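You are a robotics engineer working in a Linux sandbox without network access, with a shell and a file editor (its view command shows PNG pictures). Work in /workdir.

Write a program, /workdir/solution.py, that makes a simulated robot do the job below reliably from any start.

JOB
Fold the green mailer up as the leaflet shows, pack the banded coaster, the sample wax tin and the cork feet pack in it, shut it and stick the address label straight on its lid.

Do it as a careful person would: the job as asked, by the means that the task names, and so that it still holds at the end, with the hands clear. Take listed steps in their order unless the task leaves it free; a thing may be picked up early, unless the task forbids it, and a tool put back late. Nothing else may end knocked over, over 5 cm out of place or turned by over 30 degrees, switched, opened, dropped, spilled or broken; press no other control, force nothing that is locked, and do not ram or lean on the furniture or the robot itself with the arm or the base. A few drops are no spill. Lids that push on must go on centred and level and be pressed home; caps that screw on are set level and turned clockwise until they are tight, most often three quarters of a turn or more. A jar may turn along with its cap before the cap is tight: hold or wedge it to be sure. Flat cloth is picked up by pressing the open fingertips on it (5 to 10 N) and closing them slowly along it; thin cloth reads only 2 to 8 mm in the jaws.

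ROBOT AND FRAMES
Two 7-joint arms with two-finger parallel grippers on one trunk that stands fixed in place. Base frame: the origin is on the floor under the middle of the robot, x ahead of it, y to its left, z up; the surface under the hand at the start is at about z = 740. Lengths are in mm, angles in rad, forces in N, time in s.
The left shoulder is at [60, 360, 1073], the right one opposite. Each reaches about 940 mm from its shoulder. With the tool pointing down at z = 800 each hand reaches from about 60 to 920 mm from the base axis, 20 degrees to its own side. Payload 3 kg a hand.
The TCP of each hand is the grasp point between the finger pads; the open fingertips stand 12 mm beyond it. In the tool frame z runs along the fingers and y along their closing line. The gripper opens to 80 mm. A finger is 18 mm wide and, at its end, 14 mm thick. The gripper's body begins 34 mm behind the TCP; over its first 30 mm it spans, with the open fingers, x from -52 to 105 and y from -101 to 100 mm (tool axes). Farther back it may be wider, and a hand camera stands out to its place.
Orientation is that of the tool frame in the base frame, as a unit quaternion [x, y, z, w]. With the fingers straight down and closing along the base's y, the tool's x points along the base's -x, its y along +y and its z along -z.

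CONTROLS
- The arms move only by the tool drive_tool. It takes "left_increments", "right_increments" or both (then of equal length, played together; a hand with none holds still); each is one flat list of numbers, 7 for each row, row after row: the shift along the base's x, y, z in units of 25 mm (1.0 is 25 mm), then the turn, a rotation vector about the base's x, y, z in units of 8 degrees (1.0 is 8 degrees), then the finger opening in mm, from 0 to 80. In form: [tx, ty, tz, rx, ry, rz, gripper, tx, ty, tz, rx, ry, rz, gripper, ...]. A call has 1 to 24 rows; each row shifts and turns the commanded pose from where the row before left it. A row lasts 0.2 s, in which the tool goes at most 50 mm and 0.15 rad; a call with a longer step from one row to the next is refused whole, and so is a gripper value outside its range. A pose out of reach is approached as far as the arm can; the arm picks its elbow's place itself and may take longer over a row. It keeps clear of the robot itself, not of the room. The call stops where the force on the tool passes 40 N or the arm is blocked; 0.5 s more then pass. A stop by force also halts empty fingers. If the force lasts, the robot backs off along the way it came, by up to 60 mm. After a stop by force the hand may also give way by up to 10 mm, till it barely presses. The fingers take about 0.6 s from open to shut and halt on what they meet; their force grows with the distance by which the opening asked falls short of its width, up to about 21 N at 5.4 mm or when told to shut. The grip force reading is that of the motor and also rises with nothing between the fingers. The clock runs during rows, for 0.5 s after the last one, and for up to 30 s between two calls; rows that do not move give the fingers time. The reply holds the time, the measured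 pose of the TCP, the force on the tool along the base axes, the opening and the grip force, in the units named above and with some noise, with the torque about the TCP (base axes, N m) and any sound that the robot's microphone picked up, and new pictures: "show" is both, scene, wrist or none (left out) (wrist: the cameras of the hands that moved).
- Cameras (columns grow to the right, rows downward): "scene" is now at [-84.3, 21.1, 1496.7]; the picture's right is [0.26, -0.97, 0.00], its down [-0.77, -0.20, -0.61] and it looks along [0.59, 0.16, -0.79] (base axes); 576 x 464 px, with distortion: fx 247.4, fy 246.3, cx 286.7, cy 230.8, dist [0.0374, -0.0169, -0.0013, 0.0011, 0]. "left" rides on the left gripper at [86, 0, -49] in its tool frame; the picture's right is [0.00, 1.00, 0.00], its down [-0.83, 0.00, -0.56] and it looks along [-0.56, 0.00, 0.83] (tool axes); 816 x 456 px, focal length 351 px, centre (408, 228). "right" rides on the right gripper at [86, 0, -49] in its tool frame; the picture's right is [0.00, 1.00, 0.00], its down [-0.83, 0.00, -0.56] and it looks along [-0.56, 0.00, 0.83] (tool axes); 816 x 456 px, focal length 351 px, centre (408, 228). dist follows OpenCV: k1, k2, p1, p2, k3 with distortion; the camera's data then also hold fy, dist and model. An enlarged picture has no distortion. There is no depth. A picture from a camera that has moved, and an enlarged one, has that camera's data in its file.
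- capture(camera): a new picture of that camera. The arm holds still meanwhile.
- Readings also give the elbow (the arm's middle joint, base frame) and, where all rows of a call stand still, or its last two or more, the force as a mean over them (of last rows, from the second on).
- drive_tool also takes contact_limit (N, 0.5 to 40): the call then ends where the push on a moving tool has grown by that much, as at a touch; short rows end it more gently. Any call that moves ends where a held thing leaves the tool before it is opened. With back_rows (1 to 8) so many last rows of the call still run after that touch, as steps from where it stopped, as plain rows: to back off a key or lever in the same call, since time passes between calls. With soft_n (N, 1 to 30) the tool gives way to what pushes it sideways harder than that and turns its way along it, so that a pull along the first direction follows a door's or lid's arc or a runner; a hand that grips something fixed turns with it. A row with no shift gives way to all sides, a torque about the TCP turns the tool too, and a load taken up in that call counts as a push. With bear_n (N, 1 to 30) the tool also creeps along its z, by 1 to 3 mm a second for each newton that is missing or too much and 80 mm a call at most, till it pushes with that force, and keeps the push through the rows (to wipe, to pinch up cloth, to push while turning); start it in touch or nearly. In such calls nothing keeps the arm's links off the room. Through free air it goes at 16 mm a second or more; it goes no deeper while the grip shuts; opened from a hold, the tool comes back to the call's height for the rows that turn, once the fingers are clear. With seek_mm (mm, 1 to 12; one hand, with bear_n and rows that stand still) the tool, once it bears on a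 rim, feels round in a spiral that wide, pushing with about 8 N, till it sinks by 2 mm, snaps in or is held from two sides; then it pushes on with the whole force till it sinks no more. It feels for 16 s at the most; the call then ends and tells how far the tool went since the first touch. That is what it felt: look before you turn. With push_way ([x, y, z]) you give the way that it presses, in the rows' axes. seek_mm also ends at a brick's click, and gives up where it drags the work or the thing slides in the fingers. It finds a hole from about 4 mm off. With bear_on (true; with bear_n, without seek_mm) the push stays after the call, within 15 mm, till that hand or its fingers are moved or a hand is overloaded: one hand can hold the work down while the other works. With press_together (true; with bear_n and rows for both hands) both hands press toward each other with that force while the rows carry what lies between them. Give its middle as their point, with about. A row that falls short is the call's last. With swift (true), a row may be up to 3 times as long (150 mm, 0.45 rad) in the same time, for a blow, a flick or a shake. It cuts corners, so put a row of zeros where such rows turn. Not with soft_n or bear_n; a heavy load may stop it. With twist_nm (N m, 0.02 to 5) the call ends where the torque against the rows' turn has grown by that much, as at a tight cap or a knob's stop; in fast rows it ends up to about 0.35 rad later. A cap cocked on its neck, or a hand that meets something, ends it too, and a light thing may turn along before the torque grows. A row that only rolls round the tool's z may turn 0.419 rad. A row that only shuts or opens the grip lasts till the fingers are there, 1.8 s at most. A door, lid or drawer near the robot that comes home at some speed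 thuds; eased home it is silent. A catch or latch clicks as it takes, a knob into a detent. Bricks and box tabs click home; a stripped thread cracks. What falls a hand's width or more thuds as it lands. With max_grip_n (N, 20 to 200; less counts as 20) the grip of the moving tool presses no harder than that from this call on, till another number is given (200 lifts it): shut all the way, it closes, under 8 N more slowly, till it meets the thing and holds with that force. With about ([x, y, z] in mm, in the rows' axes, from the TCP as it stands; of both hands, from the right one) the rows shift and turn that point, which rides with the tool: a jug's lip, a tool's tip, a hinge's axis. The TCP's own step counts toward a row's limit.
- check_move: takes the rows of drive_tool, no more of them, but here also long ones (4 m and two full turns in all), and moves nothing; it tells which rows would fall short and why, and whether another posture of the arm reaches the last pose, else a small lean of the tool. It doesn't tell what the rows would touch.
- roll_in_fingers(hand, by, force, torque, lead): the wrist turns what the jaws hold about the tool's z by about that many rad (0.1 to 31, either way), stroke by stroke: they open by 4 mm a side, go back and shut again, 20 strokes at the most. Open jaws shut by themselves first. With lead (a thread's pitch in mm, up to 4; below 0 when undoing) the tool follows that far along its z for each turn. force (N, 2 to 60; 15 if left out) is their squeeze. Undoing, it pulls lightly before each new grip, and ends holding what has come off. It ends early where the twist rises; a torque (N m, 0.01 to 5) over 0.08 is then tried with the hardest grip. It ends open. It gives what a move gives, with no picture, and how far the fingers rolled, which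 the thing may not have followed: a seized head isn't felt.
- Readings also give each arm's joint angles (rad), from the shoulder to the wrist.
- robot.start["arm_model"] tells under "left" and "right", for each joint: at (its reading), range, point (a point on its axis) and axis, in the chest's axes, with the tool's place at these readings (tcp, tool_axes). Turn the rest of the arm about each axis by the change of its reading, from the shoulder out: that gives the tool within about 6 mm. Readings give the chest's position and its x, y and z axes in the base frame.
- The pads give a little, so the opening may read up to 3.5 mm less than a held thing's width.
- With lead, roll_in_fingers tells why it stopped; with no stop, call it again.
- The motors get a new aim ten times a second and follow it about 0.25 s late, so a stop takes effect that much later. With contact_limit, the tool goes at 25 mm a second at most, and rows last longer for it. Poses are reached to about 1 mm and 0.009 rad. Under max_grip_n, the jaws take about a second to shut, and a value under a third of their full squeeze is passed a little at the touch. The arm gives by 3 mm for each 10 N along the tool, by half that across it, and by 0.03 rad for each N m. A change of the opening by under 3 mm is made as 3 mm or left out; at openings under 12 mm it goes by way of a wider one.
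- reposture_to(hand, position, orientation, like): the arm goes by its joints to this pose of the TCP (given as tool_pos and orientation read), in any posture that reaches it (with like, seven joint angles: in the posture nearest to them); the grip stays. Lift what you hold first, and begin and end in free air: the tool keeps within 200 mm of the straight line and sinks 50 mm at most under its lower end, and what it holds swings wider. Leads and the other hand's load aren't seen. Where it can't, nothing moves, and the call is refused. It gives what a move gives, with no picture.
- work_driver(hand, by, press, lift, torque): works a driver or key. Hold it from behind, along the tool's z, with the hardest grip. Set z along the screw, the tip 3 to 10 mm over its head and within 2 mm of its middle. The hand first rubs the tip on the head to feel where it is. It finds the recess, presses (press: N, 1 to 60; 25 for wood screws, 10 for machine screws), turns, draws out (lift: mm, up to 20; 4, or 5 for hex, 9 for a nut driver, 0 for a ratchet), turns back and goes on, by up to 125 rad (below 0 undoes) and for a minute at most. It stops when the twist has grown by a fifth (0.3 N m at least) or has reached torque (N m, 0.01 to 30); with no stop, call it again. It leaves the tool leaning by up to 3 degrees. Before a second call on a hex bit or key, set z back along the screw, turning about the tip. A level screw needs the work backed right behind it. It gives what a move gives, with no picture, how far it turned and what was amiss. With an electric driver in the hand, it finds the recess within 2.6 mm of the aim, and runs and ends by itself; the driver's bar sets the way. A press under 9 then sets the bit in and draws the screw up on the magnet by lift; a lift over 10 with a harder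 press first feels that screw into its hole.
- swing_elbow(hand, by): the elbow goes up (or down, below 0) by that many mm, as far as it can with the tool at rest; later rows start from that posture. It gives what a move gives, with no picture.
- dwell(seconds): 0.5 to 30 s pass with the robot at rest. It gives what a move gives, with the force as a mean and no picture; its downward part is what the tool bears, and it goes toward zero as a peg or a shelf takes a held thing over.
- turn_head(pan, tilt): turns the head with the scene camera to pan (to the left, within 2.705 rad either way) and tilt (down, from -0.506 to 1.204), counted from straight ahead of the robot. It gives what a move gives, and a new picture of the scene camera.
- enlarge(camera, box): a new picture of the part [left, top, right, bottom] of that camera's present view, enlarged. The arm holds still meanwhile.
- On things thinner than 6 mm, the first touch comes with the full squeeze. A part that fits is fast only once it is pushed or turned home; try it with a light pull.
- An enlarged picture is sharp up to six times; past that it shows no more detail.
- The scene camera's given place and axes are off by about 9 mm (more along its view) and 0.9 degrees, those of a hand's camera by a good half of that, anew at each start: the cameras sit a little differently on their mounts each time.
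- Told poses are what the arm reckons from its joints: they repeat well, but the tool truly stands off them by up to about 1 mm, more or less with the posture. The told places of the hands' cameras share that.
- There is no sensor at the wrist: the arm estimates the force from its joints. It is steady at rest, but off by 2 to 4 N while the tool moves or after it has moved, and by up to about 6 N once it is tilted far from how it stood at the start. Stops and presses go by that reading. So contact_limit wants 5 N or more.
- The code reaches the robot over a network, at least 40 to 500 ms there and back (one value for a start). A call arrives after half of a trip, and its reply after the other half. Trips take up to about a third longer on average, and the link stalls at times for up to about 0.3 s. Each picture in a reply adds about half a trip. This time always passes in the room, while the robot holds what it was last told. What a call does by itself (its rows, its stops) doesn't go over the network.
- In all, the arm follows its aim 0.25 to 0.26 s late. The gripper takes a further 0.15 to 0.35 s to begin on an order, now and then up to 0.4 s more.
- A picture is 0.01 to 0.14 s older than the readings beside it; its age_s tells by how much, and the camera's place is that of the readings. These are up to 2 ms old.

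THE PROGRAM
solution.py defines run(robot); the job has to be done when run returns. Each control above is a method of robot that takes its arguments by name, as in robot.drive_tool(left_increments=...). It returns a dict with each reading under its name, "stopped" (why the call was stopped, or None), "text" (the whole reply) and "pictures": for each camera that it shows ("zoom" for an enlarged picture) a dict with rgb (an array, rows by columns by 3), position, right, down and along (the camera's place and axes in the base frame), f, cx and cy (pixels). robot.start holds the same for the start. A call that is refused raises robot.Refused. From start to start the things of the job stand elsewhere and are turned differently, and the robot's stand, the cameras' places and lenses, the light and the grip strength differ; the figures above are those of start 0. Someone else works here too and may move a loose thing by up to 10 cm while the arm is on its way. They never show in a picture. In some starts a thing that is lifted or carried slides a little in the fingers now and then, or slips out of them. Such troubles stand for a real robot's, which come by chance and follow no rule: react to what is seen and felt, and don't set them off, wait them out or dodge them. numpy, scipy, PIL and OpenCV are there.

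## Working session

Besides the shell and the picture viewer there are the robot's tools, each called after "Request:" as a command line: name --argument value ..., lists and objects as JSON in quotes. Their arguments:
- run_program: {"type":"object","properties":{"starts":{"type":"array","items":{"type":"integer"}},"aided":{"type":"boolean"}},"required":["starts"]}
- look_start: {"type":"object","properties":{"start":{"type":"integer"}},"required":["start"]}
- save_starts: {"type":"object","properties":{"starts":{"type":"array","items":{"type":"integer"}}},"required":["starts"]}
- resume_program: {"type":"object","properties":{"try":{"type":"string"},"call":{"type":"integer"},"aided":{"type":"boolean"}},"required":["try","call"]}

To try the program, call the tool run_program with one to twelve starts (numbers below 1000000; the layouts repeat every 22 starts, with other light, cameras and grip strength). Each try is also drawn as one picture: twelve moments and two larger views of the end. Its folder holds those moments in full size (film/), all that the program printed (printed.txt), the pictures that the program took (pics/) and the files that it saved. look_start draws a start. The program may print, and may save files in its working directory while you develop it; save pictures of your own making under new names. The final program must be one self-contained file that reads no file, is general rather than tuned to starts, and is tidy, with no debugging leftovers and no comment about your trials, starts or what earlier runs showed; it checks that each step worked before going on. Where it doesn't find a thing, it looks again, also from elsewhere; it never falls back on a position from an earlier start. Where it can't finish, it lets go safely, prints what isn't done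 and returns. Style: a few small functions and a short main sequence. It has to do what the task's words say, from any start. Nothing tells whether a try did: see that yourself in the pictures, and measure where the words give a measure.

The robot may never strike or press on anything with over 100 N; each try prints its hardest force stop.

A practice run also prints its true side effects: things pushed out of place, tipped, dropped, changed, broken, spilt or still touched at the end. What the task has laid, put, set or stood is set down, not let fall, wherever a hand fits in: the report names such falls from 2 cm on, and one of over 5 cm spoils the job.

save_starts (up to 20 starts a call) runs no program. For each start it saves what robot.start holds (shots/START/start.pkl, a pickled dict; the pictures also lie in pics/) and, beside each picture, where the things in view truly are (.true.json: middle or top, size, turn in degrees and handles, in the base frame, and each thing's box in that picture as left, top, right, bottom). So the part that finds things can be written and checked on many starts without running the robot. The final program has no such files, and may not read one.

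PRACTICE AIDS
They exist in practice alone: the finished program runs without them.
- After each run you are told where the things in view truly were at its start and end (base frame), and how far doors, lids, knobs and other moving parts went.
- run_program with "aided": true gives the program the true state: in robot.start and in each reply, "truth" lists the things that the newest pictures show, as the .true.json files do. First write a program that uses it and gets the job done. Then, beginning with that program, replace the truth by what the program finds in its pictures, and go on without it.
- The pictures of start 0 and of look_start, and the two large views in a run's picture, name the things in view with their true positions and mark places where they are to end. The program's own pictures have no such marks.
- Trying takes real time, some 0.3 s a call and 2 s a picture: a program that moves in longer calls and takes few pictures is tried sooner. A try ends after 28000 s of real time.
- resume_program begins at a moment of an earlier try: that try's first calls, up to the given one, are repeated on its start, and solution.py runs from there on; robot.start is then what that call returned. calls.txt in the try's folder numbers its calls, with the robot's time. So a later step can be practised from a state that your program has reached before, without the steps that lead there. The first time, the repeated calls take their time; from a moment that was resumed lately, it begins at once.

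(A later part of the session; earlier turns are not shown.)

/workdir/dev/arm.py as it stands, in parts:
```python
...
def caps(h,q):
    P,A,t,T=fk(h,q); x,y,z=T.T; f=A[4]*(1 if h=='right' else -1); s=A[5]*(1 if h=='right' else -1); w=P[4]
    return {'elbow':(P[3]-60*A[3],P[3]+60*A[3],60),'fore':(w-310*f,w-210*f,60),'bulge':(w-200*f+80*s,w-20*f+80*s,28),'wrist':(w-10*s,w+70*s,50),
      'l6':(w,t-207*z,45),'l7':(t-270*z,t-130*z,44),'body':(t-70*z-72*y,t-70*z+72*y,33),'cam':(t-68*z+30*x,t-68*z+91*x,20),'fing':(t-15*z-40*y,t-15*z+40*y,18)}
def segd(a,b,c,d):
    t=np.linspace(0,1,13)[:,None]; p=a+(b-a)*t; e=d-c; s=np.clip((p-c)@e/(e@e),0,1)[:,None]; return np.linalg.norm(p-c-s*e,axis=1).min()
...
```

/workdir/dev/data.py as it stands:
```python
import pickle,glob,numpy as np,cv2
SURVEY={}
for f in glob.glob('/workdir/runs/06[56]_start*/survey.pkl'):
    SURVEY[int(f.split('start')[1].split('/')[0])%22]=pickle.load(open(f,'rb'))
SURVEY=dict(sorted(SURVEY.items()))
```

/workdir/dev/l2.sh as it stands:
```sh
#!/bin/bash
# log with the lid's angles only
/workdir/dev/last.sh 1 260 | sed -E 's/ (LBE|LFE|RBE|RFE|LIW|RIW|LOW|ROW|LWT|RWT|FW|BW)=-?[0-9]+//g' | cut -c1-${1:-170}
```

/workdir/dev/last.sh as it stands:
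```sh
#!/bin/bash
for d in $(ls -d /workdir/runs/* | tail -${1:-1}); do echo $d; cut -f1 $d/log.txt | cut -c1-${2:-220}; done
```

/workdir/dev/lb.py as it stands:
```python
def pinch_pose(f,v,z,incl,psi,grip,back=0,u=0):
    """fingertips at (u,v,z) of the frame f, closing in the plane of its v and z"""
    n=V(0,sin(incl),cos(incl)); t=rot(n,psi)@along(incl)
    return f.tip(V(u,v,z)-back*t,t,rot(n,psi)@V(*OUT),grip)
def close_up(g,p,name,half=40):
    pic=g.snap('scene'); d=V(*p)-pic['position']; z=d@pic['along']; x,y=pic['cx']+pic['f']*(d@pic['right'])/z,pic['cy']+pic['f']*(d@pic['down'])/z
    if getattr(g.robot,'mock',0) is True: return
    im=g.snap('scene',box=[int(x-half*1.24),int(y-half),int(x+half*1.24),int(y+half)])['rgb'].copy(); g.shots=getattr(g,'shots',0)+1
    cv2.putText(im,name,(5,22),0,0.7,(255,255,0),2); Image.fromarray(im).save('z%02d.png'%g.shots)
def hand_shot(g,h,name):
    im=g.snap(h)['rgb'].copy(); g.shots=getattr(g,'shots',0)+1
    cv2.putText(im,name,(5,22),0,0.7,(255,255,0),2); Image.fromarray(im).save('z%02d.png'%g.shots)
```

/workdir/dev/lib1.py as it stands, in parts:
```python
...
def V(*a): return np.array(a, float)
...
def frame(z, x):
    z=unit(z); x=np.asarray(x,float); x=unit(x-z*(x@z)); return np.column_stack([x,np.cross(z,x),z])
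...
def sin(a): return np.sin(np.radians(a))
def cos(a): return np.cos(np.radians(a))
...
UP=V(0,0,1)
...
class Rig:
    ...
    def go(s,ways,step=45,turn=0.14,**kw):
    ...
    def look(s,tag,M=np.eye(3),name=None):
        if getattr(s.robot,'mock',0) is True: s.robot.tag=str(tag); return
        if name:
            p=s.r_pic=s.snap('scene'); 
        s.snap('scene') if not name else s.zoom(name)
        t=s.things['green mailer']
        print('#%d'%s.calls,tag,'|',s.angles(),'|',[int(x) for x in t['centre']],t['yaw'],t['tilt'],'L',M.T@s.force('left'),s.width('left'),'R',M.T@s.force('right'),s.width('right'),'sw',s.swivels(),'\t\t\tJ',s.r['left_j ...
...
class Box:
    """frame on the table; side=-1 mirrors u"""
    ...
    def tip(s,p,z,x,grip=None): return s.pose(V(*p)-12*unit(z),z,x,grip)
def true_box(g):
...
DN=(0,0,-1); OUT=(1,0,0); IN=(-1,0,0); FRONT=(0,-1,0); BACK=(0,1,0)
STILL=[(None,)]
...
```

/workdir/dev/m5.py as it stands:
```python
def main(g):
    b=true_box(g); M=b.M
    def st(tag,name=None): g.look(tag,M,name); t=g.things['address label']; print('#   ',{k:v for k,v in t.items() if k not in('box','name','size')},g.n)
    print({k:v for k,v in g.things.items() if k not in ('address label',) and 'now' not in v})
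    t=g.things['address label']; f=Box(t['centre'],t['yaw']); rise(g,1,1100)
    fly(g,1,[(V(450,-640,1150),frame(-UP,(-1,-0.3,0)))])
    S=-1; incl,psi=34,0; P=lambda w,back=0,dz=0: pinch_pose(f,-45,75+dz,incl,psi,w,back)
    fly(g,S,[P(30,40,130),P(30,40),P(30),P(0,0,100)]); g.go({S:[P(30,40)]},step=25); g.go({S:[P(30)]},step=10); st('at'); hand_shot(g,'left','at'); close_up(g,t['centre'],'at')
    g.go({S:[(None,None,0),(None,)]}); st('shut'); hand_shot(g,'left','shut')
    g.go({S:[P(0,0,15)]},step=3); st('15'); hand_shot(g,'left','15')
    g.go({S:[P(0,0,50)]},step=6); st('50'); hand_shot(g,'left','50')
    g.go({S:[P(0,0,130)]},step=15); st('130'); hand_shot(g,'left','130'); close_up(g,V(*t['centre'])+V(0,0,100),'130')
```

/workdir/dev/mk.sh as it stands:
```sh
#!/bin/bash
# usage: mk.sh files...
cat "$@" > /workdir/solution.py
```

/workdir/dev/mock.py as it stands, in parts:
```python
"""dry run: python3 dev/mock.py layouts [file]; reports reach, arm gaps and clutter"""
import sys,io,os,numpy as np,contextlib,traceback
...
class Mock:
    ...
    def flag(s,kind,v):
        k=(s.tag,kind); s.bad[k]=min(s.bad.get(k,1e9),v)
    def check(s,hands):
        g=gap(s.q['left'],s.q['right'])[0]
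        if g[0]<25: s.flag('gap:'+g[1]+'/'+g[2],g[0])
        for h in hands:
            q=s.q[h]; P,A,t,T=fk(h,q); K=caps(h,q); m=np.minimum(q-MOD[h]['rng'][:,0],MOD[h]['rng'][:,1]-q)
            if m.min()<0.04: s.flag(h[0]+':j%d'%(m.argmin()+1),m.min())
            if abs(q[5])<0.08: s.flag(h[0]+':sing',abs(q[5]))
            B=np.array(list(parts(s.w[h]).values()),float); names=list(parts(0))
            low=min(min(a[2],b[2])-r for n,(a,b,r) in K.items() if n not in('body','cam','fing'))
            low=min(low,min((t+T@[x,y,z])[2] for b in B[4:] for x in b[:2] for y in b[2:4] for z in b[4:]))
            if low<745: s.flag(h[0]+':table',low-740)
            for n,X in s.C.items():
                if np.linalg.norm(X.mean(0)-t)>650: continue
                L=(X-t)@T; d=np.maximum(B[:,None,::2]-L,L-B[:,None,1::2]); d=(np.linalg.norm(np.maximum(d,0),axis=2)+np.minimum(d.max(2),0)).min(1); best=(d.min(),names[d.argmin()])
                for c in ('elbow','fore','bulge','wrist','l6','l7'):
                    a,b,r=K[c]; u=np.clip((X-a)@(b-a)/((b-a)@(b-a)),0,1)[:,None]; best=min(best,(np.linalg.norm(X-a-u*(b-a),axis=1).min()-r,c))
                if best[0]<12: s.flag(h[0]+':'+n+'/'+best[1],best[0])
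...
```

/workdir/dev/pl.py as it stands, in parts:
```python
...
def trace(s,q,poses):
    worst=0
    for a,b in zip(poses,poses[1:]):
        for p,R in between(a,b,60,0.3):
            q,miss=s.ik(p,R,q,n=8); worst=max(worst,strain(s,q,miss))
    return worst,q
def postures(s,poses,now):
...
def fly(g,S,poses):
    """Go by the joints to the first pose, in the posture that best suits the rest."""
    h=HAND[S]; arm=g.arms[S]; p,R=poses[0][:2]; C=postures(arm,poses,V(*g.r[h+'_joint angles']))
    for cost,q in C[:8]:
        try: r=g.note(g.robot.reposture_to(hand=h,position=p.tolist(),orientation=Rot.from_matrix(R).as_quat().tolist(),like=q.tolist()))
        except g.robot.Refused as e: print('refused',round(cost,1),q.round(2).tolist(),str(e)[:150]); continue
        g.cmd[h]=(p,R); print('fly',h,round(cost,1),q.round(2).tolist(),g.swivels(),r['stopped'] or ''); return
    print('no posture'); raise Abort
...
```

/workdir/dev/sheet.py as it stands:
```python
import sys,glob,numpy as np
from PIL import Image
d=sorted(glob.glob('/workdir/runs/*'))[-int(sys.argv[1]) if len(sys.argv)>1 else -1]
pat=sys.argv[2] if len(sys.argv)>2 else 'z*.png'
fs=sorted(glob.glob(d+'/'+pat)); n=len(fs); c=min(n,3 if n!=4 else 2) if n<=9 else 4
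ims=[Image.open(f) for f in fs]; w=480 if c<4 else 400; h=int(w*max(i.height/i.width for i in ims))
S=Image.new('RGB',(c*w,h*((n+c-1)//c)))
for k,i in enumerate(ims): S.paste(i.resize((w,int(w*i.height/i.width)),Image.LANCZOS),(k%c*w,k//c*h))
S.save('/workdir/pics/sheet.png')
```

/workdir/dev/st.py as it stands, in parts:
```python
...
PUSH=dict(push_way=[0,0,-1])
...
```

```bash
cd /workdir; dev/l2.sh 900; cat runs/094_start1/calls.txt | tail -15
```

```text
/workdir/runs/094_start1
{'green mailer': {'name': 'green mailer', 'centre': [465.0, 120.0, 741.0], 'size': [206.0, 128.0, 3.0], 'yaw': -102.0, 'tilt': 0, 'foot_top_z': [740.0, 743.0], 't': 2}, 'banded coaster': {'name': 'banded coaster', 'centre': [454.0, 87.0, 749.0], 'size': [95.0,
fly right 2.3 [-2.33, 0.78, 2.04, 2.09, -0.68, 1.49, -0.36] [65, 52] 
refused 2.6 [0.85, 1.11, 1.02, 1.18, -1.77, 1.79, -2.65] it found no way there; nothing moved
refused 3.0 [0.78, 1.25, 1.26, 1.19, -2.01, 1.91, -2.69] it found no way there; nothing moved
refused 3.2 [0.97, 0.99, 0.75, 1.17, -1.55, 1.65, -2.64] it found no way there; nothing moved
refused 3.6 [-2.29, -1.11, -2.12, 1.18, -1.77, 1.79, -2.65] it found no way there; nothing moved
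refused 4.0 [-2.36, -1.25, -1.88, 1.19, -2.01, 1.91, -2.69] it found no way there; nothing moved
refused 4.3 [-2.17, -0.99, -2.39, 1.17, -1.55, 1.65, -2.64] it found no way there; nothing moved
refused 5.9 [1.13, 0.9, 0.45, 1.18, -1.32, 1.52, -2.66] it found no way there; nothing moved
refused 8.6 [0.74, 1.41, 1.47, 1.21, -2.26, 2.03, -2.75] it found no way there; nothing moved
no posture
#5 ABORT | LLW=101 L=91 TF=89 | [465, 120, 741] -102.0 0 L [-0.5  1.1  1.1] 36.3 R [-1.7  1.3  0.8] 59.7 sw [65, 52] 
435 535.6 s enlarge
436 537.2 s drive_tool
437 537.3 s capture
438 538.7 s drive_tool
439 538.8 s capture
440 541.0 s drive_tool
441 541.1 s capture
442 541.2 s enlarge
443 543.8 s drive_tool
444 545.0 s drive_tool
445 545.1 s capture
446 546.6 s drive_tool
447 550.7 s reposture_to
448 551.7 s capture
449 551.8 s enlarge
```

```bash
cd /workdir; python3 - <<'E'
import re
s=open('dev/arm.py').read()
s=s.replace("return {'elbow'","return {'base':(P[1]-[0,0,300],P[1],70),'sh':(P[1]-60*A[1],P[1]+60*A[1],62),'upper':(P[1],P[2],62),'elbow'")
open('dev/arm.py','w').write(s)
s=open('dev/mock.py').read()
s=s.replace("if n not in('body','cam','fing'))","if n not in('body','cam','fing','base'))")
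s=s.replace("            if low<745:","""            own=min((segd(*K[a][:2],*K[b][:2])-K[a][2]-K[b][2],a+'/'+b) for a in ('base','sh','upper') for b in ('wrist','l6','l7','body','cam'))
            if own[0]<25: s.flag(h[0]+':own '+own[1],own[0])
            if low<745:""")
open('dev/mock.py','w').write(s)
E
python3 - <<'E'
import sys; sys.path.insert(0,'/workdir/dev')
from data import SURVEY
for k,S in SURVEY.items():
    T=S['things']; print(k,T['green mailer']['centre'][:2],T['green mailer']['yaw'],'label',T['address label']['centre'],T['address label']['yaw'],'feeder',T['label feeder']['centre'][:2],'leaf',T['mailer leaflet']['centre'][:2],T['mailer leaflet']['yaw'],'coas',T['coaster stand']['centre'][:2],'tin',T['sample wax tin']['centre'][:2],'cork',T['cork feet pack']['centre'][:2])
E
```

```text
0 [469.0, 180.0] -64.0 label [408.0, -210.0, 815.0] -100.0 feeder [434.0, -215.0] leaf [672.0, -260.0] -90.0 coas [320.0, 432.0] tin [639.0, 539.0] cork [426.0, 489.0]
1 [410.0, 85.0] -99.0 label [426.0, -325.0, 815.0] -77.0 feeder [451.0, -319.0] leaf [650.0, -335.0] -94.0 coas [322.0, 318.0] tin [341.0, 425.0] cork [503.0, 432.0]
2 [491.0, 54.0] -98.0 label [445.0, -299.0, 815.0] -97.0 feeder [471.0, -302.0] leaf [722.0, -357.0] -90.0 coas [525.0, 348.0] tin [662.0, 256.0] cork [572.0, 501.0]
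3 [497.0, -46.0] -65.0 label [555.0, -417.0, 815.0] -112.0 feeder [579.0, -427.0] leaf [782.0, -448.0] -90.0 coas [434.0, 243.0] tin [462.0, 342.0] cork [631.0, 312.0]
4 [387.0, 52.0] -81.0 label [443.0, -343.0, 815.0] -120.0 feeder [466.0, -357.0] leaf [673.0, -351.0] -88.0 coas [392.0, 388.0] tin [553.0, 413.0] cork [515.0, 297.0]
5 [527.0, -107.0] -69.0 label [499.0, -471.0, 815.0] -102.0 feeder [525.0, -476.0] leaf [782.0, -448.0] -90.0 coas [553.0, 321.0] tin [553.0, 146.0] cork [635.0, 195.0]
6 [411.0, 77.0] -110.0 label [445.0, -345.0, 815.0] -95.0 feeder [471.0, -348.0] leaf [665.0, -352.0] -87.0 coas [440.0, 392.0] tin [311.0, 281.0] cork [729.0, 258.0]
7 [489.0, 59.0] -64.0 label [499.0, -302.0, 815.0] -59.0 feeder [522.0, -289.0] leaf [763.0, -297.0] -88.0 coas [512.0, 380.0] tin [748.0, 360.0] cork [472.0, 540.0]
8 [521.0, -11.0] -75.0 label [443.0, -394.0, 815.0] -124.0 feeder [464.0, -408.0] leaf [757.0, -406.0] -93.0 coas [477.0, 285.0] tin [613.0, 237.0] cork [812.0, 240.0]
9 [404.0, 36.0] -80.0 label [516.0, -325.0, 815.0] -77.0 feeder [541.0, -319.0] leaf [732.0, -348.0] -90.0 coas [400.0, 398.0] tin [706.0, 224.0] cork [719.0, 389.0]
10 [556.0, -48.0] -72.0 label [527.0, -386.0, 815.0] -78.0 feeder [552.0, -380.0] leaf [832.0, -398.0] -90.0 coas [490.0, 275.0] tin [720.0, 340.0] cork [725.0, 265.0]
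11 [512.0, -67.0] -75.0 label [531.0, -405.0, 815.0] -114.0 feeder [555.0, -416.0] leaf [829.0, -447.0] -90.0 coas [560.0, 291.0] tin [700.0, 229.0] cork [837.0, 168.0]
```

```bash
cd /workdir; sed -i 's/incl,psi=34,0;/incl,psi=40,-45;/; s/pinch_pose(f,-45,75+dz,incl,psi,w,back)/pinch_pose(f,-48,75+dz,incl,psi,w,back,-12)/' dev/m5.py; dev/mk.sh dev/lib1.py dev/pl.py dev/st.py dev/lb.py dev/m5.py; python3 dev/mock.py 1 v | cut -c1-300
```

```text
L1 [130 t=16 n=17] start> r:sink -136, r:leaf/block 12, r:leaf/Body 5, l:sink -103, l:label/f+ 8, l:feed/f- 8, l:label/f- 7; shut> l:feed/f- 9, l:label/f+ -4
{'green mailer': {'name': 'green mailer', 'centre': [410.0, 85.0, 741.0], 'size': [206.0, 128.0, 3.0], 'yaw': -99.0, 'tilt': 0, 'foot_top_z': [740.0, 
fly right 3.2 [-2.33, 0.78, 2.04, 2.09, -0.68, 1.49, -0.36] [0, 50]
fly left 1.5 [0.17, 0.94, 1.24, 1.99, -2.33, 1.07, -2.27] [50, 50]
```

Request:
resume_program --try "094_start1" --call 444 --aided true

```text
start 1: the program crashed; ended at 545 s after 1 calls; force stops 0; side effects: none; picture: runs/095_start1/film.png
truly, at the start (base frame, mm): green mailer middle [410.0, 85.0, 741.0], turned -99.0 degrees; banded coaster middle [322.0, 318.0, 791.0], turned -90.0 degrees; green mailer inside top [414.0, 84.0, 743.0], turned -99.0 degrees; sample wax tin middle [341.0, 425.0, 748.0], turned -175.0 degrees; cork feet pack middle [503.0, 432.0, 748.0], turned 126.0 degrees; address label middle [426.0, -325.0, 815.0], turned -77.0 degrees; green mailer left inner wall middle [443.0, 292.0, 741.0], turned to 0.0 degrees (shut 90.0, open 0.0); green mailer left wall top middle [437.0, 257.0, 741.0], turned to 0.0 degrees (shut 90.0, open 0.0); coaster stand middle [322.0, 318.0, 748.0], turned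 -80.0 degrees; green mailer tuck flap middle [693.0, 40.0, 741.0], turned to -0.0 degrees (shut 90.0, open 0.0); green mailer right lid wing middle [584.0, -61.0, 741.0], turned to 0.0 degrees (shut 90.0, open 0.0); green mailer left outer wall middle [432.0, 220.0, 741.0], turned to 0.0 degrees (shut 90.0, open 0.0); green mailer lid middle [601.0, 55.0, 741.0], turned to -0.0 degrees (shut 90.0, open 0.0); green mailer left front ear middle [335.0, 227.0, 741.0], turned to -0.0 degrees (shut 90.0, open 0.0); green mailer left back ear middle [525.0, 197.0, 741.0], turned to 0.0 degrees (shut 90.0, open 0.0); mailer leaflet middle [650.0, -335.0, 873.0], turned -94.0 degrees
truly, at the end (base frame, mm): address label middle [426.0, -325.0, 815.0], turned -77.0 degrees; green mailer lid middle [465.0, 120.0, 806.0], turned to 91.0 degrees (shut 90.0, open 0.0); green mailer front wall middle [402.0, 133.0, 775.0], turned to 89.2 degrees (shut 90.0, open 0.0); green mailer tuck flap middle [405.0, 133.0, 774.0], turned to 88.6 degrees (shut 90.0, open 0.0); green mailer right wall top middle [444.0, 22.0, 809.0], turned to 88.4 degrees (shut 90.0, open 0.0); green mailer left wall top middle [486.0, 218.0, 809.0], turned to 90.3 degrees (shut 90.0, open 0.0); green mailer left lid wing middle [483.0, 205.0, 782.0], turned to 100.9 degrees (shut 90.0, open 0.0); green mailer right lid wing middle [446.0, 31.0, 781.0], turned to 93.3 degrees (shut 90.0, open 0.0); green mailer left front ear middle [451.0, 225.0, 774.0], turned to 89.6 degrees (shut 90.0, open 0.0); green mailer right inner wall middle [445.0, 25.0, 776.0], turned to 91.0 degrees (shut 90.0, open 0.0); green mailer left inner wall middle [485.0, 214.0, 775.0], turned to 89.1 degrees (shut 90.0, open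 0.0); green mailer back wall middle [527.0, 106.0, 775.0], turned to 91.1 degrees (shut 90.0, open 0.0); green mailer right outer wall middle [443.0, 18.0, 775.0], turned to 89.6 degrees (shut 90.0, open 0.0); green mailer left outer wall middle [487.0, 221.0, 775.0], turned to 89.6 degrees (shut 90.0, open 0.0); coaster stand middle [322.0, 318.0, 748.0], turned -80.0 degrees; small gauge middle [457.0, 748.0, 768.0], turned -90.0 degrees
truly, parts that move: green mailer left inner wall turns from 90 (shut) to 0 (open) degrees: 0 at the start, 0 to 89.1 on the way, 89.1 at the end; green mailer left wall top turns from 90 (shut) to 0 (open) degrees: 0 at the start, 0 to 90.3 on the way, 90.3 at the end; green mailer tuck flap turns from 90 (shut) to 0 (open) degrees: -0 at the start, -0 to 88.6 on the way, 88.6 at the end; green mailer right lid wing turns from 90 (shut) to 0 (open) degrees: 0 at the start, 0 to 93.3 on the way, 93.3 at the end; green mailer left outer wall turns from 90 (shut) to 0 (open) degrees: 0 at the start, 0 to 89.6 on the way, 89.6 at the end; green mailer lid turns from 90 (shut) to 0 (open) degrees: -0 at the start, -0 to 91 on the way, 91 at the end; green mailer left front ear turns from 90 (shut) to 0 (open) degrees: -0 at the start, -0 to 89.6 on the way, 89.6 at the end; green mailer left back ear turns from 90 (shut) to 0 (open) degrees: 0 at the start, 0 to 0 on the way, 0 at the end
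Traceback (most recent call last):
  File "solution.py", line 18, in run
    try: main(g)
         ~~~~^^^
  File "solution.py", line 352, in main
    b=true_box(g); M=b.M
  File "solution.py", line 122, in true_box
    t=g.things['green mailer']; n=t['t']
      ~~~~~~~~^^^^^^^^^^^^^^^^
KeyError: 'green mailer'
```

```bash
cd /workdir; sed -i "s/^    b=true_box(g); M=b.M/    g.things.setdefault('green mailer',dict(centre=[465,120,741],yaw=-102,tilt=0,t=0)); b=Box((465,120),-102); M=b.M/" dev/m5.py; sed -i '/print({k:v for k,v in g.things.items() if k not in/d' dev/m5.py; dev/mk.sh dev/lib1.py dev/pl.py dev/st.py dev/lb.py dev/m5.py; cat dev/m5.py | head -4
```

```text
def main(g):
    g.things.setdefault('green mailer',dict(centre=[465,120,741],yaw=-102,tilt=0,t=0)); b=Box((465,120),-102); M=b.M
    def st(tag,name=None): g.look(tag,M,name); t=g.things['address label']; print('#   ',{k:v for k,v in t.items() if k not in('box','name','size')},g.n)
    t=g.things['address label']; f=Box(t['centre'],t['yaw']); rise(g,1,1100)
```

Request:
resume_program --try "093_start1" --call 444 --aided true

```text
start 1: the program ran to its end; ended at 569 s after 24 calls; force stops 0; side effects: pk label is still touched; picture: runs/096_start1/film.png
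truly, at the start (base frame, mm): green mailer middle [410.0, 85.0, 741.0], turned -99.0 degrees; banded coaster middle [322.0, 318.0, 791.0], turned -90.0 degrees; green mailer inside top [414.0, 84.0, 743.0], turned -99.0 degrees; sample wax tin middle [341.0, 425.0, 748.0], turned -175.0 degrees; cork feet pack middle [503.0, 432.0, 748.0], turned 126.0 degrees; address label middle [426.0, -325.0, 815.0], turned -77.0 degrees; green mailer left inner wall middle [443.0, 292.0, 741.0], turned to 0.0 degrees (shut 90.0, open 0.0); green mailer left wall top middle [437.0, 257.0, 741.0], turned to 0.0 degrees (shut 90.0, open 0.0); coaster stand middle [322.0, 318.0, 748.0], turned -80.0 degrees; green mailer tuck flap middle [693.0, 40.0, 741.0], turned to -0.0 degrees (shut 90.0, open 0.0); green mailer right lid wing middle [584.0, -61.0, 741.0], turned to 0.0 degrees (shut 90.0, open 0.0); green mailer left outer wall middle [432.0, 220.0, 741.0], turned to 0.0 degrees (shut 90.0, open 0.0); green mailer lid middle [601.0, 55.0, 741.0], turned to -0.0 degrees (shut 90.0, open 0.0); green mailer left front ear middle [335.0, 227.0, 741.0], turned to -0.0 degrees (shut 90.0, open 0.0); green mailer left back ear middle [525.0, 197.0, 741.0], turned to 0.0 degrees (shut 90.0, open 0.0); mailer leaflet middle [650.0, -335.0, 873.0], turned -94.0 degrees
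truly, at the end (base frame, mm): address label middle [411.0, -328.0, 906.0], turned -77.0 degrees; label feeder middle [451.0, -319.0, 777.0], turned -77.0 degrees; mailer leaflet middle [650.0, -335.0, 873.0], turned -94.0 degrees; green mailer right wall top middle [444.0, 22.0, 809.0], turned to 88.4 degrees (shut 90.0, open 0.0); green mailer right outer wall middle [443.0, 18.0, 775.0], turned to 89.6 degrees (shut 90.0, open 0.0)
truly, parts that move: green mailer left inner wall turns from 90 (shut) to 0 (open) degrees: 0 at the start, 0 to 89.1 on the way, 89.1 at the end; green mailer left wall top turns from 90 (shut) to 0 (open) degrees: 0 at the start, 0 to 90.3 on the way, 90.3 at the end; green mailer tuck flap turns from 90 (shut) to 0 (open) degrees: -0 at the start, -0 to 88.6 on the way, 88.6 at the end; green mailer right lid wing turns from 90 (shut) to 0 (open) degrees: 0 at the start, 0 to 93.3 on the way, 93.3 at the end; green mailer left outer wall turns from 90 (shut) to 0 (open) degrees: 0 at the start, 0 to 89.6 on the way, 89.6 at the end; green mailer lid turns from 90 (shut) to 0 (open) degrees: -0 at the start, -0 to 91 on the way, 91 at the end; green mailer left front ear turns from 90 (shut) to 0 (open) degrees: -0 at the start, -0 to 89.6 on the way, 89.6 at the end; green mailer left back ear turns from 90 (shut) to 0 (open) degrees: 0 at the start, 0 to 0 on the way, 0 at the end
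```

```bash
cd /workdir; dev/l2.sh 400; python3 dev/sheet.py
```

```text
/workdir/runs/096_start1
fly right 2.3 [-2.33, 0.78, 2.04, 2.09, -0.68, 1.49, -0.36] [65, 52] 
fly left 2.5 [0.17, 0.94, 1.24, 1.99, -2.33, 1.07, -2.27] [44, 52] 
#7 at | L=91 | [465, 120, 741] -102 0 L [-1.3 -1.2 -1.9] 30.3 R [1.6 1.1 2.5] 59.7 sw [49, 52] 
#    {'centre': [426.0, -325.0, 815.0], 'yaw': -77.0, 'tilt': 0, 'foot_top_z': [814.0, 816.0], 't': 8} 8
#12 shut | L=91 | [465, 120, 741] -102 0 L [-4.7 -5.4 16.6] 5.1 R [1.5 0.8 0.2] 59.7 sw [48, 52] 
#    {'centre': [426.0, -325.0, 821.0], 'yaw': -77.0, 'tilt': 0, 'foot_top_z': [815.0, 826.0], 't': 13} 13
#15 15 | L=91 | [465, 120, 741] -102 0 L [-6.4  1.6  5. ] 0.4 R [0.5 0.9 0.6] 59.7 sw [49, 52] 
#    {'centre': [429.0, -324.0, 827.0], 'yaw': -77.0, 'tilt': 0, 'foot_top_z': [815.0, 839.0], 't': 16} 16
#18 50 | | [465, 120, 741] -102 0 L [-0.5 -0.5 -2.9] 0.3 R [-1.   0.6  2.3] 59.7 sw [48, 52] 
#    {'centre': [422.0, -326.0, 842.0], 'yaw': -77.0, 'tilt': 29, 'foot_top_z': [815.0, 870.0], 't': 19} 19
#21 130 | | [465, 120, 741] -102 0 L [-0.4 -1.  -1.4] 0.3 R [0.  0.4 2.1] 59.7 sw [46, 52] 
#    {'centre': [411.0, -328.0, 907.0], 'yaw': -77.0, 'tilt': 51, 'foot_top_z': [864.0, 949.0], 't': 22} 22
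```

View /workdir/pics/sheet.png

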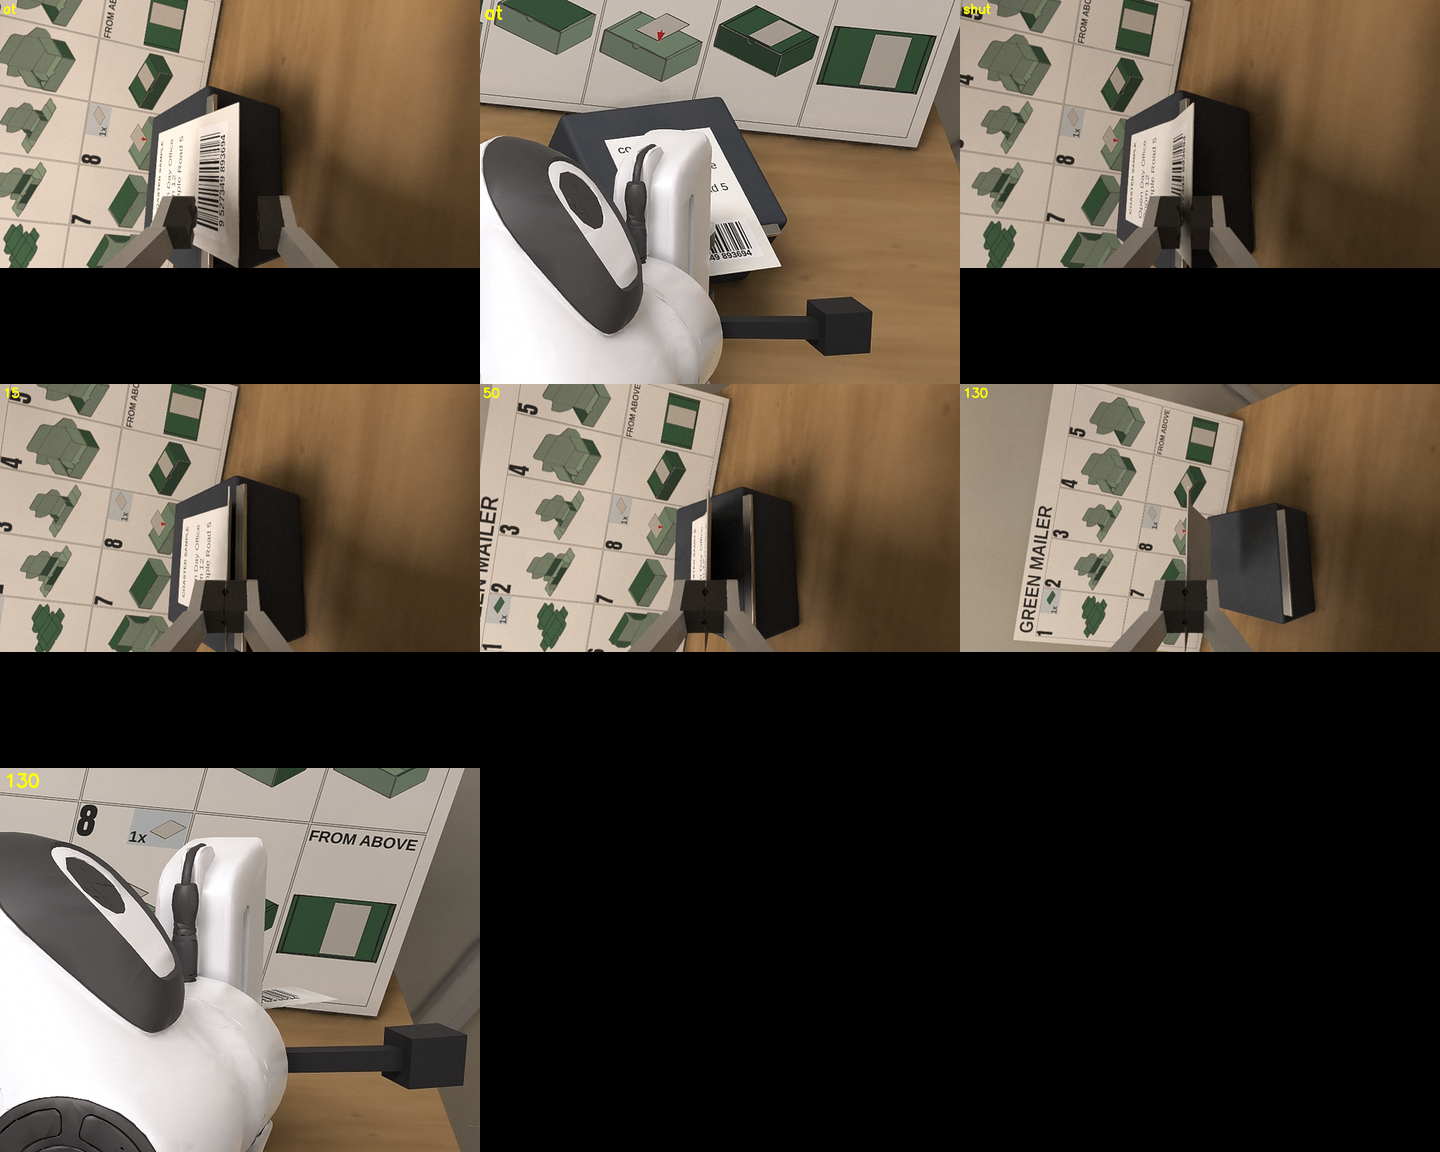

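```bash
cd /workdir; tail -9 runs/096_start1/calls.txt; cat > dev/m6.py <<'E'
def main(g):
    g.things.setdefault('green mailer',dict(centre=[465,120,741],yaw=-102,tilt=0,t=0)); b=Box((465,120),-102); M=b.M
    def st(tag,name=None):
        g.look(tag,M,name); t=g.things['address label']; print('#   ',(M.T@(V(*t['centre'])-b.c)).round(1),t['yaw'],t['tilt'],t['foot_top_z'],g.n-t['t'])
    S=-1; incl,psi=40,-45; U=20; g.grip['left']=0
    P=lambda phi,c=104,dz=0,w=0,back=0: pinch_pose(b,57-c*cos(phi),69+c*sin(phi)+dz,incl,psi,w,back,U-12)
    fly(g,S,[P(49,dz=70),P(49),P(8)]); g.go({S:[P(49,dz=10)]},step=15); st('hover','hover')
    for phi,c in ((49,104),(44,104),(36,104),(26,104),(16,103.5),(9,103)):
        g.go({S:[P(phi,c)]},step=5); st(phi,str(phi) if phi in (36,9) else None)
    R=lambda u,v,up=0: b.tip((u,v,69+up),(-0.3,-0.3,-1),(1,1,0),0)
    fly(g,1,[R(U,30,170),R(U,30)]); g.go({1:[R(U,30,8)]},step=25); g.go({1:STILL*8},bear_n=6,bear_on=True,**PUSH); st('press','press')
    g.go({S:[P(9,103,0,6),P(9,103,5,16),(None,)]},step=3); st('open'); hand_shot(g,'left','open')
    for k in (10,20,35):
        p=P(9,103,5,16); g.go({S:[(p[0]+M@V(0,-k,0),p[1],16)]},step=3); st('back%d'%k); hand_shot(g,'left','back')
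E
dev/mk.sh dev/lib1.py dev/pl.py dev/st.py dev/lb.py dev/m6.py; python3 dev/mock.py 1 v | cut -c1-300
```

```text
460 564.0 s capture
461 566.1 s drive_tool
462 566.2 s capture
463 566.3 s capture
464 568.4 s drive_tool
465 568.5 s capture
466 568.6 s capture
467 569.1 s capture
468 569.2 s enlarge
L1 [back35 t=23 n=20] start> l:sink -193, l:swing -213, gap:body/body 12, l:sing 0.03; hover> l:coas/wrist 7; 49> l:coas/wrist 0; 44> l:coas/wrist -9; 36> l:coas/wrist -20; 26> l:j5 0.01, l:coas/wrist -25; 16> l:j5 0.00, l:coas/wrist -28; 9> r:sink -107; press> l:j5 0.01, l:coas/wrist -27; open> l:j
fly left 15.9 [-1.31, 1.16, 1.35, 2.53, -2.53, 0.03, -3.13] [65, 1]
fly right 1.6 [-0.43, 0.88, 1.36, 1.92, -0.58, 0.96, -1.04] [80, 50]
```

```bash
cd /workdir; python3 - <<'E'
s=open('dev/m6.py').read()
s=s.replace("    P=lambda phi","""    g.go({-1:[(g.cmd['left'][0]+V(0,0,60),)]})
    fly(g,-1,[(V(420,480,1150),frame(-UP,(-1,0.3,0)))])
    Q=lambda u,z: b.tip((u,0,z),DN,IN,70)
    fly(g,1,[Q(-125,220),Q(-125,45)]); g.go({1:[Q(-125,45)]}); g.go({1:[Q(20,45),Q(10,45),Q(10,260)]},step=20); g.go({1:[(V(400,-500,1120),frame(-UP,(-1,0,0)))]}); st('pushed','pushed')
    t=g.things['lid']; print(t); b=Box(t['centre'],g.things['green mailer']['yaw']); return
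    P=lambda phi""")
open('dev/m7.py','w').write(s)
E
dev/mk.sh dev/lib1.py dev/pl.py dev/st.py dev/lb.py dev/m7.py; python3 dev/mock.py 1 v | cut -c1-300
```

```text
L1 [pushed t=16 n=7] start> r:j7 0.01, r:MISS -246, r:j2 0.00
fly left 1.1 [0.77, -0.91, -0.8, 2.37, -0.6, 1.51, -0.05] [50, 1]
fly right 1.3 [0.31, 1.02, 1.09, 1.23, -0.88, 1.37, -3.18] [50, 50]
SHORT right [-78.3  87.  137. ] 32 [-0.7  1.7  2.6  1.9 -0.1  2.9 -3.6]
{'name': 'lid', 'centre': [601.0, 55.0, 741.0], 'moves': 'turns', 'axis': [-0.16, -0.99, 0.0], 'pivot': [540.0, 64.0, 741.0], 'now': -0.0, 'shut_open'
```

Request:
resume_program --try "096_start1" --call 464 --aided true

```text
start 1: the program ran to its end; ended at 589 s after 9 calls; force stops 0; side effects: pk label is still touched; picture: runs/097_start1/film.png
truly, at the start (base frame, mm): green mailer middle [410.0, 85.0, 741.0], turned -99.0 degrees; banded coaster middle [322.0, 318.0, 791.0], turned -90.0 degrees; green mailer inside top [414.0, 84.0, 743.0], turned -99.0 degrees; sample wax tin middle [341.0, 425.0, 748.0], turned -175.0 degrees; cork feet pack middle [503.0, 432.0, 748.0], turned 126.0 degrees; address label middle [426.0, -325.0, 815.0], turned -77.0 degrees; green mailer left inner wall middle [443.0, 292.0, 741.0], turned to 0.0 degrees (shut 90.0, open 0.0); green mailer left wall top middle [437.0, 257.0, 741.0], turned to 0.0 degrees (shut 90.0, open 0.0); coaster stand middle [322.0, 318.0, 748.0], turned -80.0 degrees; green mailer tuck flap middle [693.0, 40.0, 741.0], turned to -0.0 degrees (shut 90.0, open 0.0); green mailer right lid wing middle [584.0, -61.0, 741.0], turned to 0.0 degrees (shut 90.0, open 0.0); green mailer left outer wall middle [432.0, 220.0, 741.0], turned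 to 0.0 degrees (shut 90.0, open 0.0); green mailer lid middle [601.0, 55.0, 741.0], turned to -0.0 degrees (shut 90.0, open 0.0); green mailer left front ear middle [335.0, 227.0, 741.0], turned to -0.0 degrees (shut 90.0, open 0.0); green mailer left back ear middle [525.0, 197.0, 741.0], turned to 0.0 degrees (shut 90.0, open 0.0); mailer leaflet middle [650.0, -335.0, 873.0], turned -94.0 degrees
truly, at the end (base frame, mm): green mailer middle [437.0, -9.0, 741.0], turned -102.0 degrees; address label middle [445.0, 473.0, 1093.0], turned 163.0 degrees; green mailer right wall top middle [417.0, -107.0, 809.0], turned to 88.4 degrees (shut 90.0, open 0.0); green mailer lid middle [438.0, -9.0, 806.0], turned to 91.0 degrees (shut 90.0, open 0.0); green mailer right lid wing middle [419.0, -98.0, 781.0], turned to 92.9 degrees (shut 90.0, open 0.0); green mailer right inner wall middle [417.0, -104.0, 776.0], turned to 91.0 degrees (shut 90.0, open 0.0); green mailer right outer wall middle [416.0, -111.0, 775.0], turned to 89.6 degrees (shut 90.0, open 0.0); green mailer right front ear middle [382.0, -100.0, 774.0], turned to 89.6 degrees (shut 90.0, open 0.0); green mailer back wall middle [499.0, -23.0, 775.0], turned to 91.1 degrees (shut 90.0, open 0.0); green mailer front wall middle [374.0, 4.0, 775.0], turned to 89.3 degrees (shut 90.0, open 0.0); green mailer tuck flap middle [377.0, 3.0, 774.0], turned to 88.6 degrees (shut 90.0, open 0.0); green mailer left wall top middle [458.0, 89.0, 809.0], turned to 88.9 degrees (shut 90.0, open 0.0); green mailer left lid wing middle [456.0, 76.0, 782.0], turned to 100.6 degrees (shut 90.0, open 0.0); label feeder middle [451.0, -319.0, 777.0], turned -77.0 degrees; green mailer left inner wall middle [458.0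, 85.0, 776.0], turned to 90.5 degrees (shut 90.0, open 0.0); green mailer left outer wall middle [459.0, 92.0, 775.0], turned to 89.6 degrees (shut 90.0, open 0.0)
truly, parts that move: green mailer left inner wall turns from 90 (shut) to 0 (open) degrees: 0 at the start, 0 to 90.5 on the way, 90.5 at the end; green mailer left wall top turns from 90 (shut) to 0 (open) degrees: 0 at the start, 0 to 90.3 on the way, 88.9 at the end; green mailer tuck flap turns from 90 (shut) to 0 (open) degrees: -0 at the start, -0 to 88.6 on the way, 88.6 at the end; green mailer right lid wing turns from 90 (shut) to 0 (open) degrees: 0 at the start, 0 to 93.3 on the way, 92.9 at the end; green mailer left outer wall turns from 90 (shut) to 0 (open) degrees: 0 at the start, 0 to 89.6 on the way, 89.6 at the end; green mailer lid turns from 90 (shut) to 0 (open) degrees: -0 at the start, -0 to 91 on the way, 91 at the end; green mailer left front ear turns from 90 (shut) to 0 (open) degrees: -0 at the start, -0 to 89.6 on the way, 89.6 at the end; green mailer left back ear turns from 90 (shut) to 0 (open) degrees: 0 at the start, 0 to 0 on the way, 0 at the end
```

```bash
cd /workdir; dev/l2.sh 400; python3 dev/sheet.py; tail -5 $(ls -d runs/* | tail -1)/calls.txt
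```

```text
/workdir/runs/097_start1
fly left 2.8 [-2.37, 0.91, 2.34, 2.37, -0.6, 1.51, -0.05] [53, 52] 
fly right 2.9 [0.31, 1.02, 1.09, 1.23, -0.88, 1.37, -3.18] [53, 51] 
NOTE 7 ['right hand out of reach, approached as far as the arm can: row 6 (row 6: joint 2, 7 at its end (1 is at the shoulder); short by 34.0 mm and 0.105 rad)']
JOINTS [-2.328, 0.941, 2.321, 2.368, -0.63, 1.536, -0.017] [-0.782, 1.724, 2.079, 2.286, -1.342, 2.049, -3.644]
#9 ABORT | LLW=101 L=91 RLW=93 TF=89 | [437, -9, 741] -102.0 0 L [-0.6  1.1 -1.3] 0.3 R [ 0.1 -1.1  2. ] 69.7 sw [53, 108] 
469 581.8 s drive_tool
470 586.3 s drive_tool
471 588.4 s drive_tool
472 588.5 s capture
473 588.7 s enlarge
```

```bash
cd /workdir; sed -i 's/centre=\[465,120,741\]/centre=[437,-9,741]/; s/Box((465,120),-102)/Box((437.5,-9.3),-102)/' dev/m6.py; sed -i "s/^    fly(g,S,\[P(49,dz=70)/    rise(g,1,1080); fly(g,1,[(V(450,-400,1120),frame(-UP,(-1,0.3,0)))])\n    fly(g,S,[P(49,dz=70)/" dev/m6.py; dev/mk.sh dev/lib1.py dev/pl.py dev/st.py dev/lb.py dev/m6.py; python3 dev/mock.py 1 v | cut -c1-500
```

```text
L1 [back35 t=28 n=22] start> r:sink -167, l:sink -268, l:coas/body -6, l:swing -308, l:table -37, l:stand/f- 5, l:coas/Body -21, l:stand/F- -8, l:stand/body -11, l:j2 0.00; hover> l:j2 0.00; 49> l:j2 0.00; 44> l:j2 0.00, l:coas/bulge 7; 36> l:j2 0.00, l:coas/bulge -7; 26> l:j2 0.00, l:coas/bulge -20; 16> l:MISS -7, l:j2 0.00, l:coas/bulge -25; press> l:MISS -15, l:j2 0.00, l:coas/bulge -25; open> l:MISS -15, l:j2 0.00, l:coas/bulge -23; back10> l:MISS -25, l:j2 0.00, l:coas/bulge -22; back20> l:
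fly right 3.0 [-2.11, 0.9, 2.26, 2.41, -0.65, 1.44, 0.77] [0, 50]
fly left 30.2 [-1.06, 1.68, 1.38, 2.57, -2.45, 0.59, -3.42] [95, 50]
fly right 1.6 [-0.93, 0.85, 1.59, 2.27, -0.57, 0.94, -1.14] [95, 50]
```

```bash
cd /workdir; cat > dev/t2.py <<'E'
sys.path.insert(0,'/workdir/dev')
import arm as AR
def main(g):
    t=g.things['address label']; f=Box(t['centre'],t['yaw']); b=true_box(g); print(t['centre'],t['yaw'],b.c,b.yaw)
    def cost(S,poses):
        C=postures(g.arms[S],poses,V(*g.r[HAND[S]+'_joint angles']))
        for c,q in C:
            q2=trace(g.arms[S],q,poses)[1]; K=AR.caps(HAND[S],q2); sh=V(60,360*S,1073)
            d=min(AR.segd(*K[k][:2],sh-V(0,0,300),sh+V(0,0,100))-K[k][2]-100 for k in ('wrist','l6','l7','bulge','fore'))
            if d>10: return min(99,c)
        return 99
    for S,psis in ((-1,(-60,-45,-30,-15,0)),(1,(-60,-45,0,45,60))):
      for incl in (38,55):
        row=[]
        for psi in psis:
            P=lambda w,back=0,dz=0: pinch_pose(f,-46,77+dz,incl,psi,w,back)
            Q=lambda phi,dz=0: pinch_pose(b,57-104*cos(phi),69+104*sin(phi)+dz,incl,psi,0,0,20)
            row.append('%d: %2d %2d |'%(psi,cost(S,[P(0,0,100),P(30)]),cost(S,[Q(49),Q(9)])))
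        print(S,incl,' '.join(row))
E
dev/mk.sh dev/lib1.py dev/pl.py dev/st.py dev/lb.py dev/t2.py; time python3 dev/mock.py all v | grep -v '^$' | grep -v '^L'
```

```text
[408.0, -210.0, 815.0] -100.0 [469.  179.6 740. ] -63.5247270482027
-1 38 -60: 99 99 | -45: 62 99 | -30:  2  4 | -15:  1  1 | 0:  1  1 |
-1 55 -60: 14 70 | -45:  5 37 | -30:  1  1 | -15:  1  1 | 0:  1  1 |
1 38 -60:  1  1 | -45:  1  1 | 0: 99  1 | 45: 46 13 | 60: 19  6 |
1 55 -60:  1  1 | -45:  1  1 | 0: 12  1 | 45: 12  2 | 60: 12  4 |
[426.0, -325.0, 815.0] -77.0 [410.  85. 740.] -98.94378026222654
-1 38 -60: 11 13 | -45:  1 44 | -30:  1 83 | -15: 99  5 | 0: 99  3 |
-1 55 -60: 11  8 | -45:  1  5 | -30:  1  3 | -15:  1  1 | 0:  1  1 |
1 38 -60:  8  1 | -45: 99  1 | 0: 99  1 | 45: 12 12 | 60:  6 99 |
1 55 -60:  6  1 | -45: 17  1 | 0: 17  1 | 45: 11  9 | 60:  5 99 |
[445.0, -299.0, 815.0] -97.0 [490.6  54.  740. ] -98.08415105473468
-1 38 -60: 99  8 | -45: 20 22 | -30:  1 37 | -15:  1  4 | 0: 99  1 |
-1 55 -60: 16  2 | -45:  1  3 | -30:  1  1 | -15:  1  1 | 0:  1  1 |
1 38 -60:  1  1 | -45:  1  1 | 0: 99  1 | 45: 11 99 | 60:  8 99 |
1 55 -60:  1  1 | -45:  1  1 | 0: 13  1 | 45: 11  9 | 60:  7 34 |
[555.0, -417.0, 815.0] -112.0 [497. -46. 740.] -64.779416305861
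-1 38 -60:  2 99 | -45: 99  4 | -30:  3  1 | -15:  1  1 | 0:  1  1 |
-1 55 -60:  2 99 | -45:  6  2 | -30: 99  1 | -15:  7  1 | 0:  8  1 |
1 38 -60:  1  1 | -45:  1  1 | 0:  3  5 | 45: 10  7 | 60:  4  2 |
1 55 -60:  1  1 | -45:  1  1 | 0:  2  1 | 45:  5  2 | 60:  3  1 |
[443.0, -343.0, 815.0] -120.0 [387.2  52.  740. ] -80.85798906020493
-1 38 -60:  2 99 | -45: 10 99 | -30:  3  2 | -15:  1  1 | 0:  1  1 |
-1 55 -60:  2 84 | -45: 10 39 | -30:  1  1 | -15:  1  1 | 0:  1  1 |
1 38 -60:  1  1 | -45:  1  1 | 0: 99  1 | 45: 43 86 | 60: 20 81 |
1 55 -60:  1  1 | -45:  1  1 | 0: 11  1 | 45: 12  8 | 60: 12 14 |
[499.0, -471.0, 815.0] -102.0 [ 527.4 -107.2  740. ] -68.60349608909202
-1 38 -60: 30 99 | -45: 76  3 | -30:  3  1 | -15: 13  1 | 0: 99  1 |
-1 55 -60:  6 63 | -45: 23  1 | -30:  4  1 | -15: 99  1 | 0: 99  1 |
1 38 -60:  1  1 | -45:  4  1 | 0: 38  7 | 45:  5  2 | 60:  3  2 |
1 55 -60:  1  1 | -45:  2  1 | 0:  4  1 | 45:  3  2 | 60:  2  1 |
[445.0, -345.0, 815.0] -95.0 [410.6  77.  740. ] -110.06863140348511
-1 38 -60: 99  1 | -45:  8 14 | -30:  1 29 | -15:  1 28 | 0: 99  4 |
-1 55 -60: 15  2 | -45:  1  9 | -30:  1  2 | -15:  1  1 | 0:  1  1 |
1 38 -60:  1  1 | -45:  6  1 | 0: 99  1 | 45:  5  4 | 60: 12 99 |
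1 55 -60:  1  1 | -45:  3  1 | 0: 13  1 | 45: 13  3 | 60:  9 99 |
[499.0, -302.0, 815.0] -59.0 [488.8  58.6 740. ] -63.57994836453678
-1 38 -60:  2 99 | -45:  1 10 | -30:  1  1 | -15:  1  1 | 0: 99  1 |
-1 55 -60:  2 99 | -45:  1  8 | -30:  1  1 | -15:  1  1 | 0: 99  1 |
1 38 -60:  9  1 | -45: 12  1 | 0:  6  1 | 45:  2  7 | 60:  2  7 |
1 55 -60:  6  1 | -45:  9  1 | 0:  4  1 | 45:  2  4 | 60:  2  1 |
[443.0, -394.0, 815.0] -124.0 [520.6 -11.2 740. ] -74.54956278484926
-1 38 -60:  2 99 | -45:  6 35 | -30:  1  1 | -15:  1  1 | 0:  1  1 |
-1 55 -60:  2 46 | -45:  5  8 | -30:  9  1 | -15:  2  1 | 0:  1  1 |
1 38 -60:  1  1 | -45:  1  1 | 0: 99  1 | 45: 27 12 | 60: 18  5 |
1 55 -60:  1  1 | -45:  1  1 | 0: 12  1 | 45: 11  3 | 60: 11  4 |
[516.0, -325.0, 815.0] -77.0 [404.   36.2 740. ] -79.98588650975877
-1 38 -60: 33 99 | -45:  1 99 | -30:  1  2 | -15:  1  1 | 0:  1  1 |
-1 55 -60: 19 81 | -45:  1 28 | -30:  1  1 | -15:  1  1 | 0:  1  1 |
1 38 -60:  1  1 | -45:  6  1 | 0: 15  1 | 45:  3 69 | 60:  2 99 |
1 55 -60:  1  1 | -45:  3  1 | 0:  3  1 | 45:  2  6 | 60:  2 12 |
[527.0, -386.0, 815.0] -78.0 [556.2 -48.2 740. ] -72.20646077833408
-1 38 -60: 12 99 | -45:  1 11 | -30:  1  1 | -15:  1  1 | 0: 99  1 |
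-1 55 -60:  6 43 | -45:  1  5 | -30:  1  1 | -15:  1  1 | 0: 99  1 |
1 38 -60:  2  1 | -45:  7  1 | 0:  9  1 | 45:  2  3 | 60:  2  6 |
1 55 -60:  1  1 | -45:  4  1 | 0:  2  1 | 45:  2  3 | 60:  2  1 |
[531.0, -405.0, 815.0] -114.0 [512.  -66.6 740. ] -74.89560608929634
-1 38 -60:  2 99 | -45:  4 10 | -30:  1  1 | -15:  1  1 | 0:  1  1 |
-1 55 -60:  2 53 | -45:  6  5 | -30:  9  1 | -15:  4  1 | 0:  3  1 |
1 38 -60:  1  1 | -45:  1  1 | 0:  5  1 | 45: 11  9 | 60:  3  4 |
1 55 -60:  1  1 | -45:  1  1 | 0:  2  1 | 45:  5  3 | 60:  5  2 |
real	0m26.305s
user	0m50.109s
sys	0m0.254s
```

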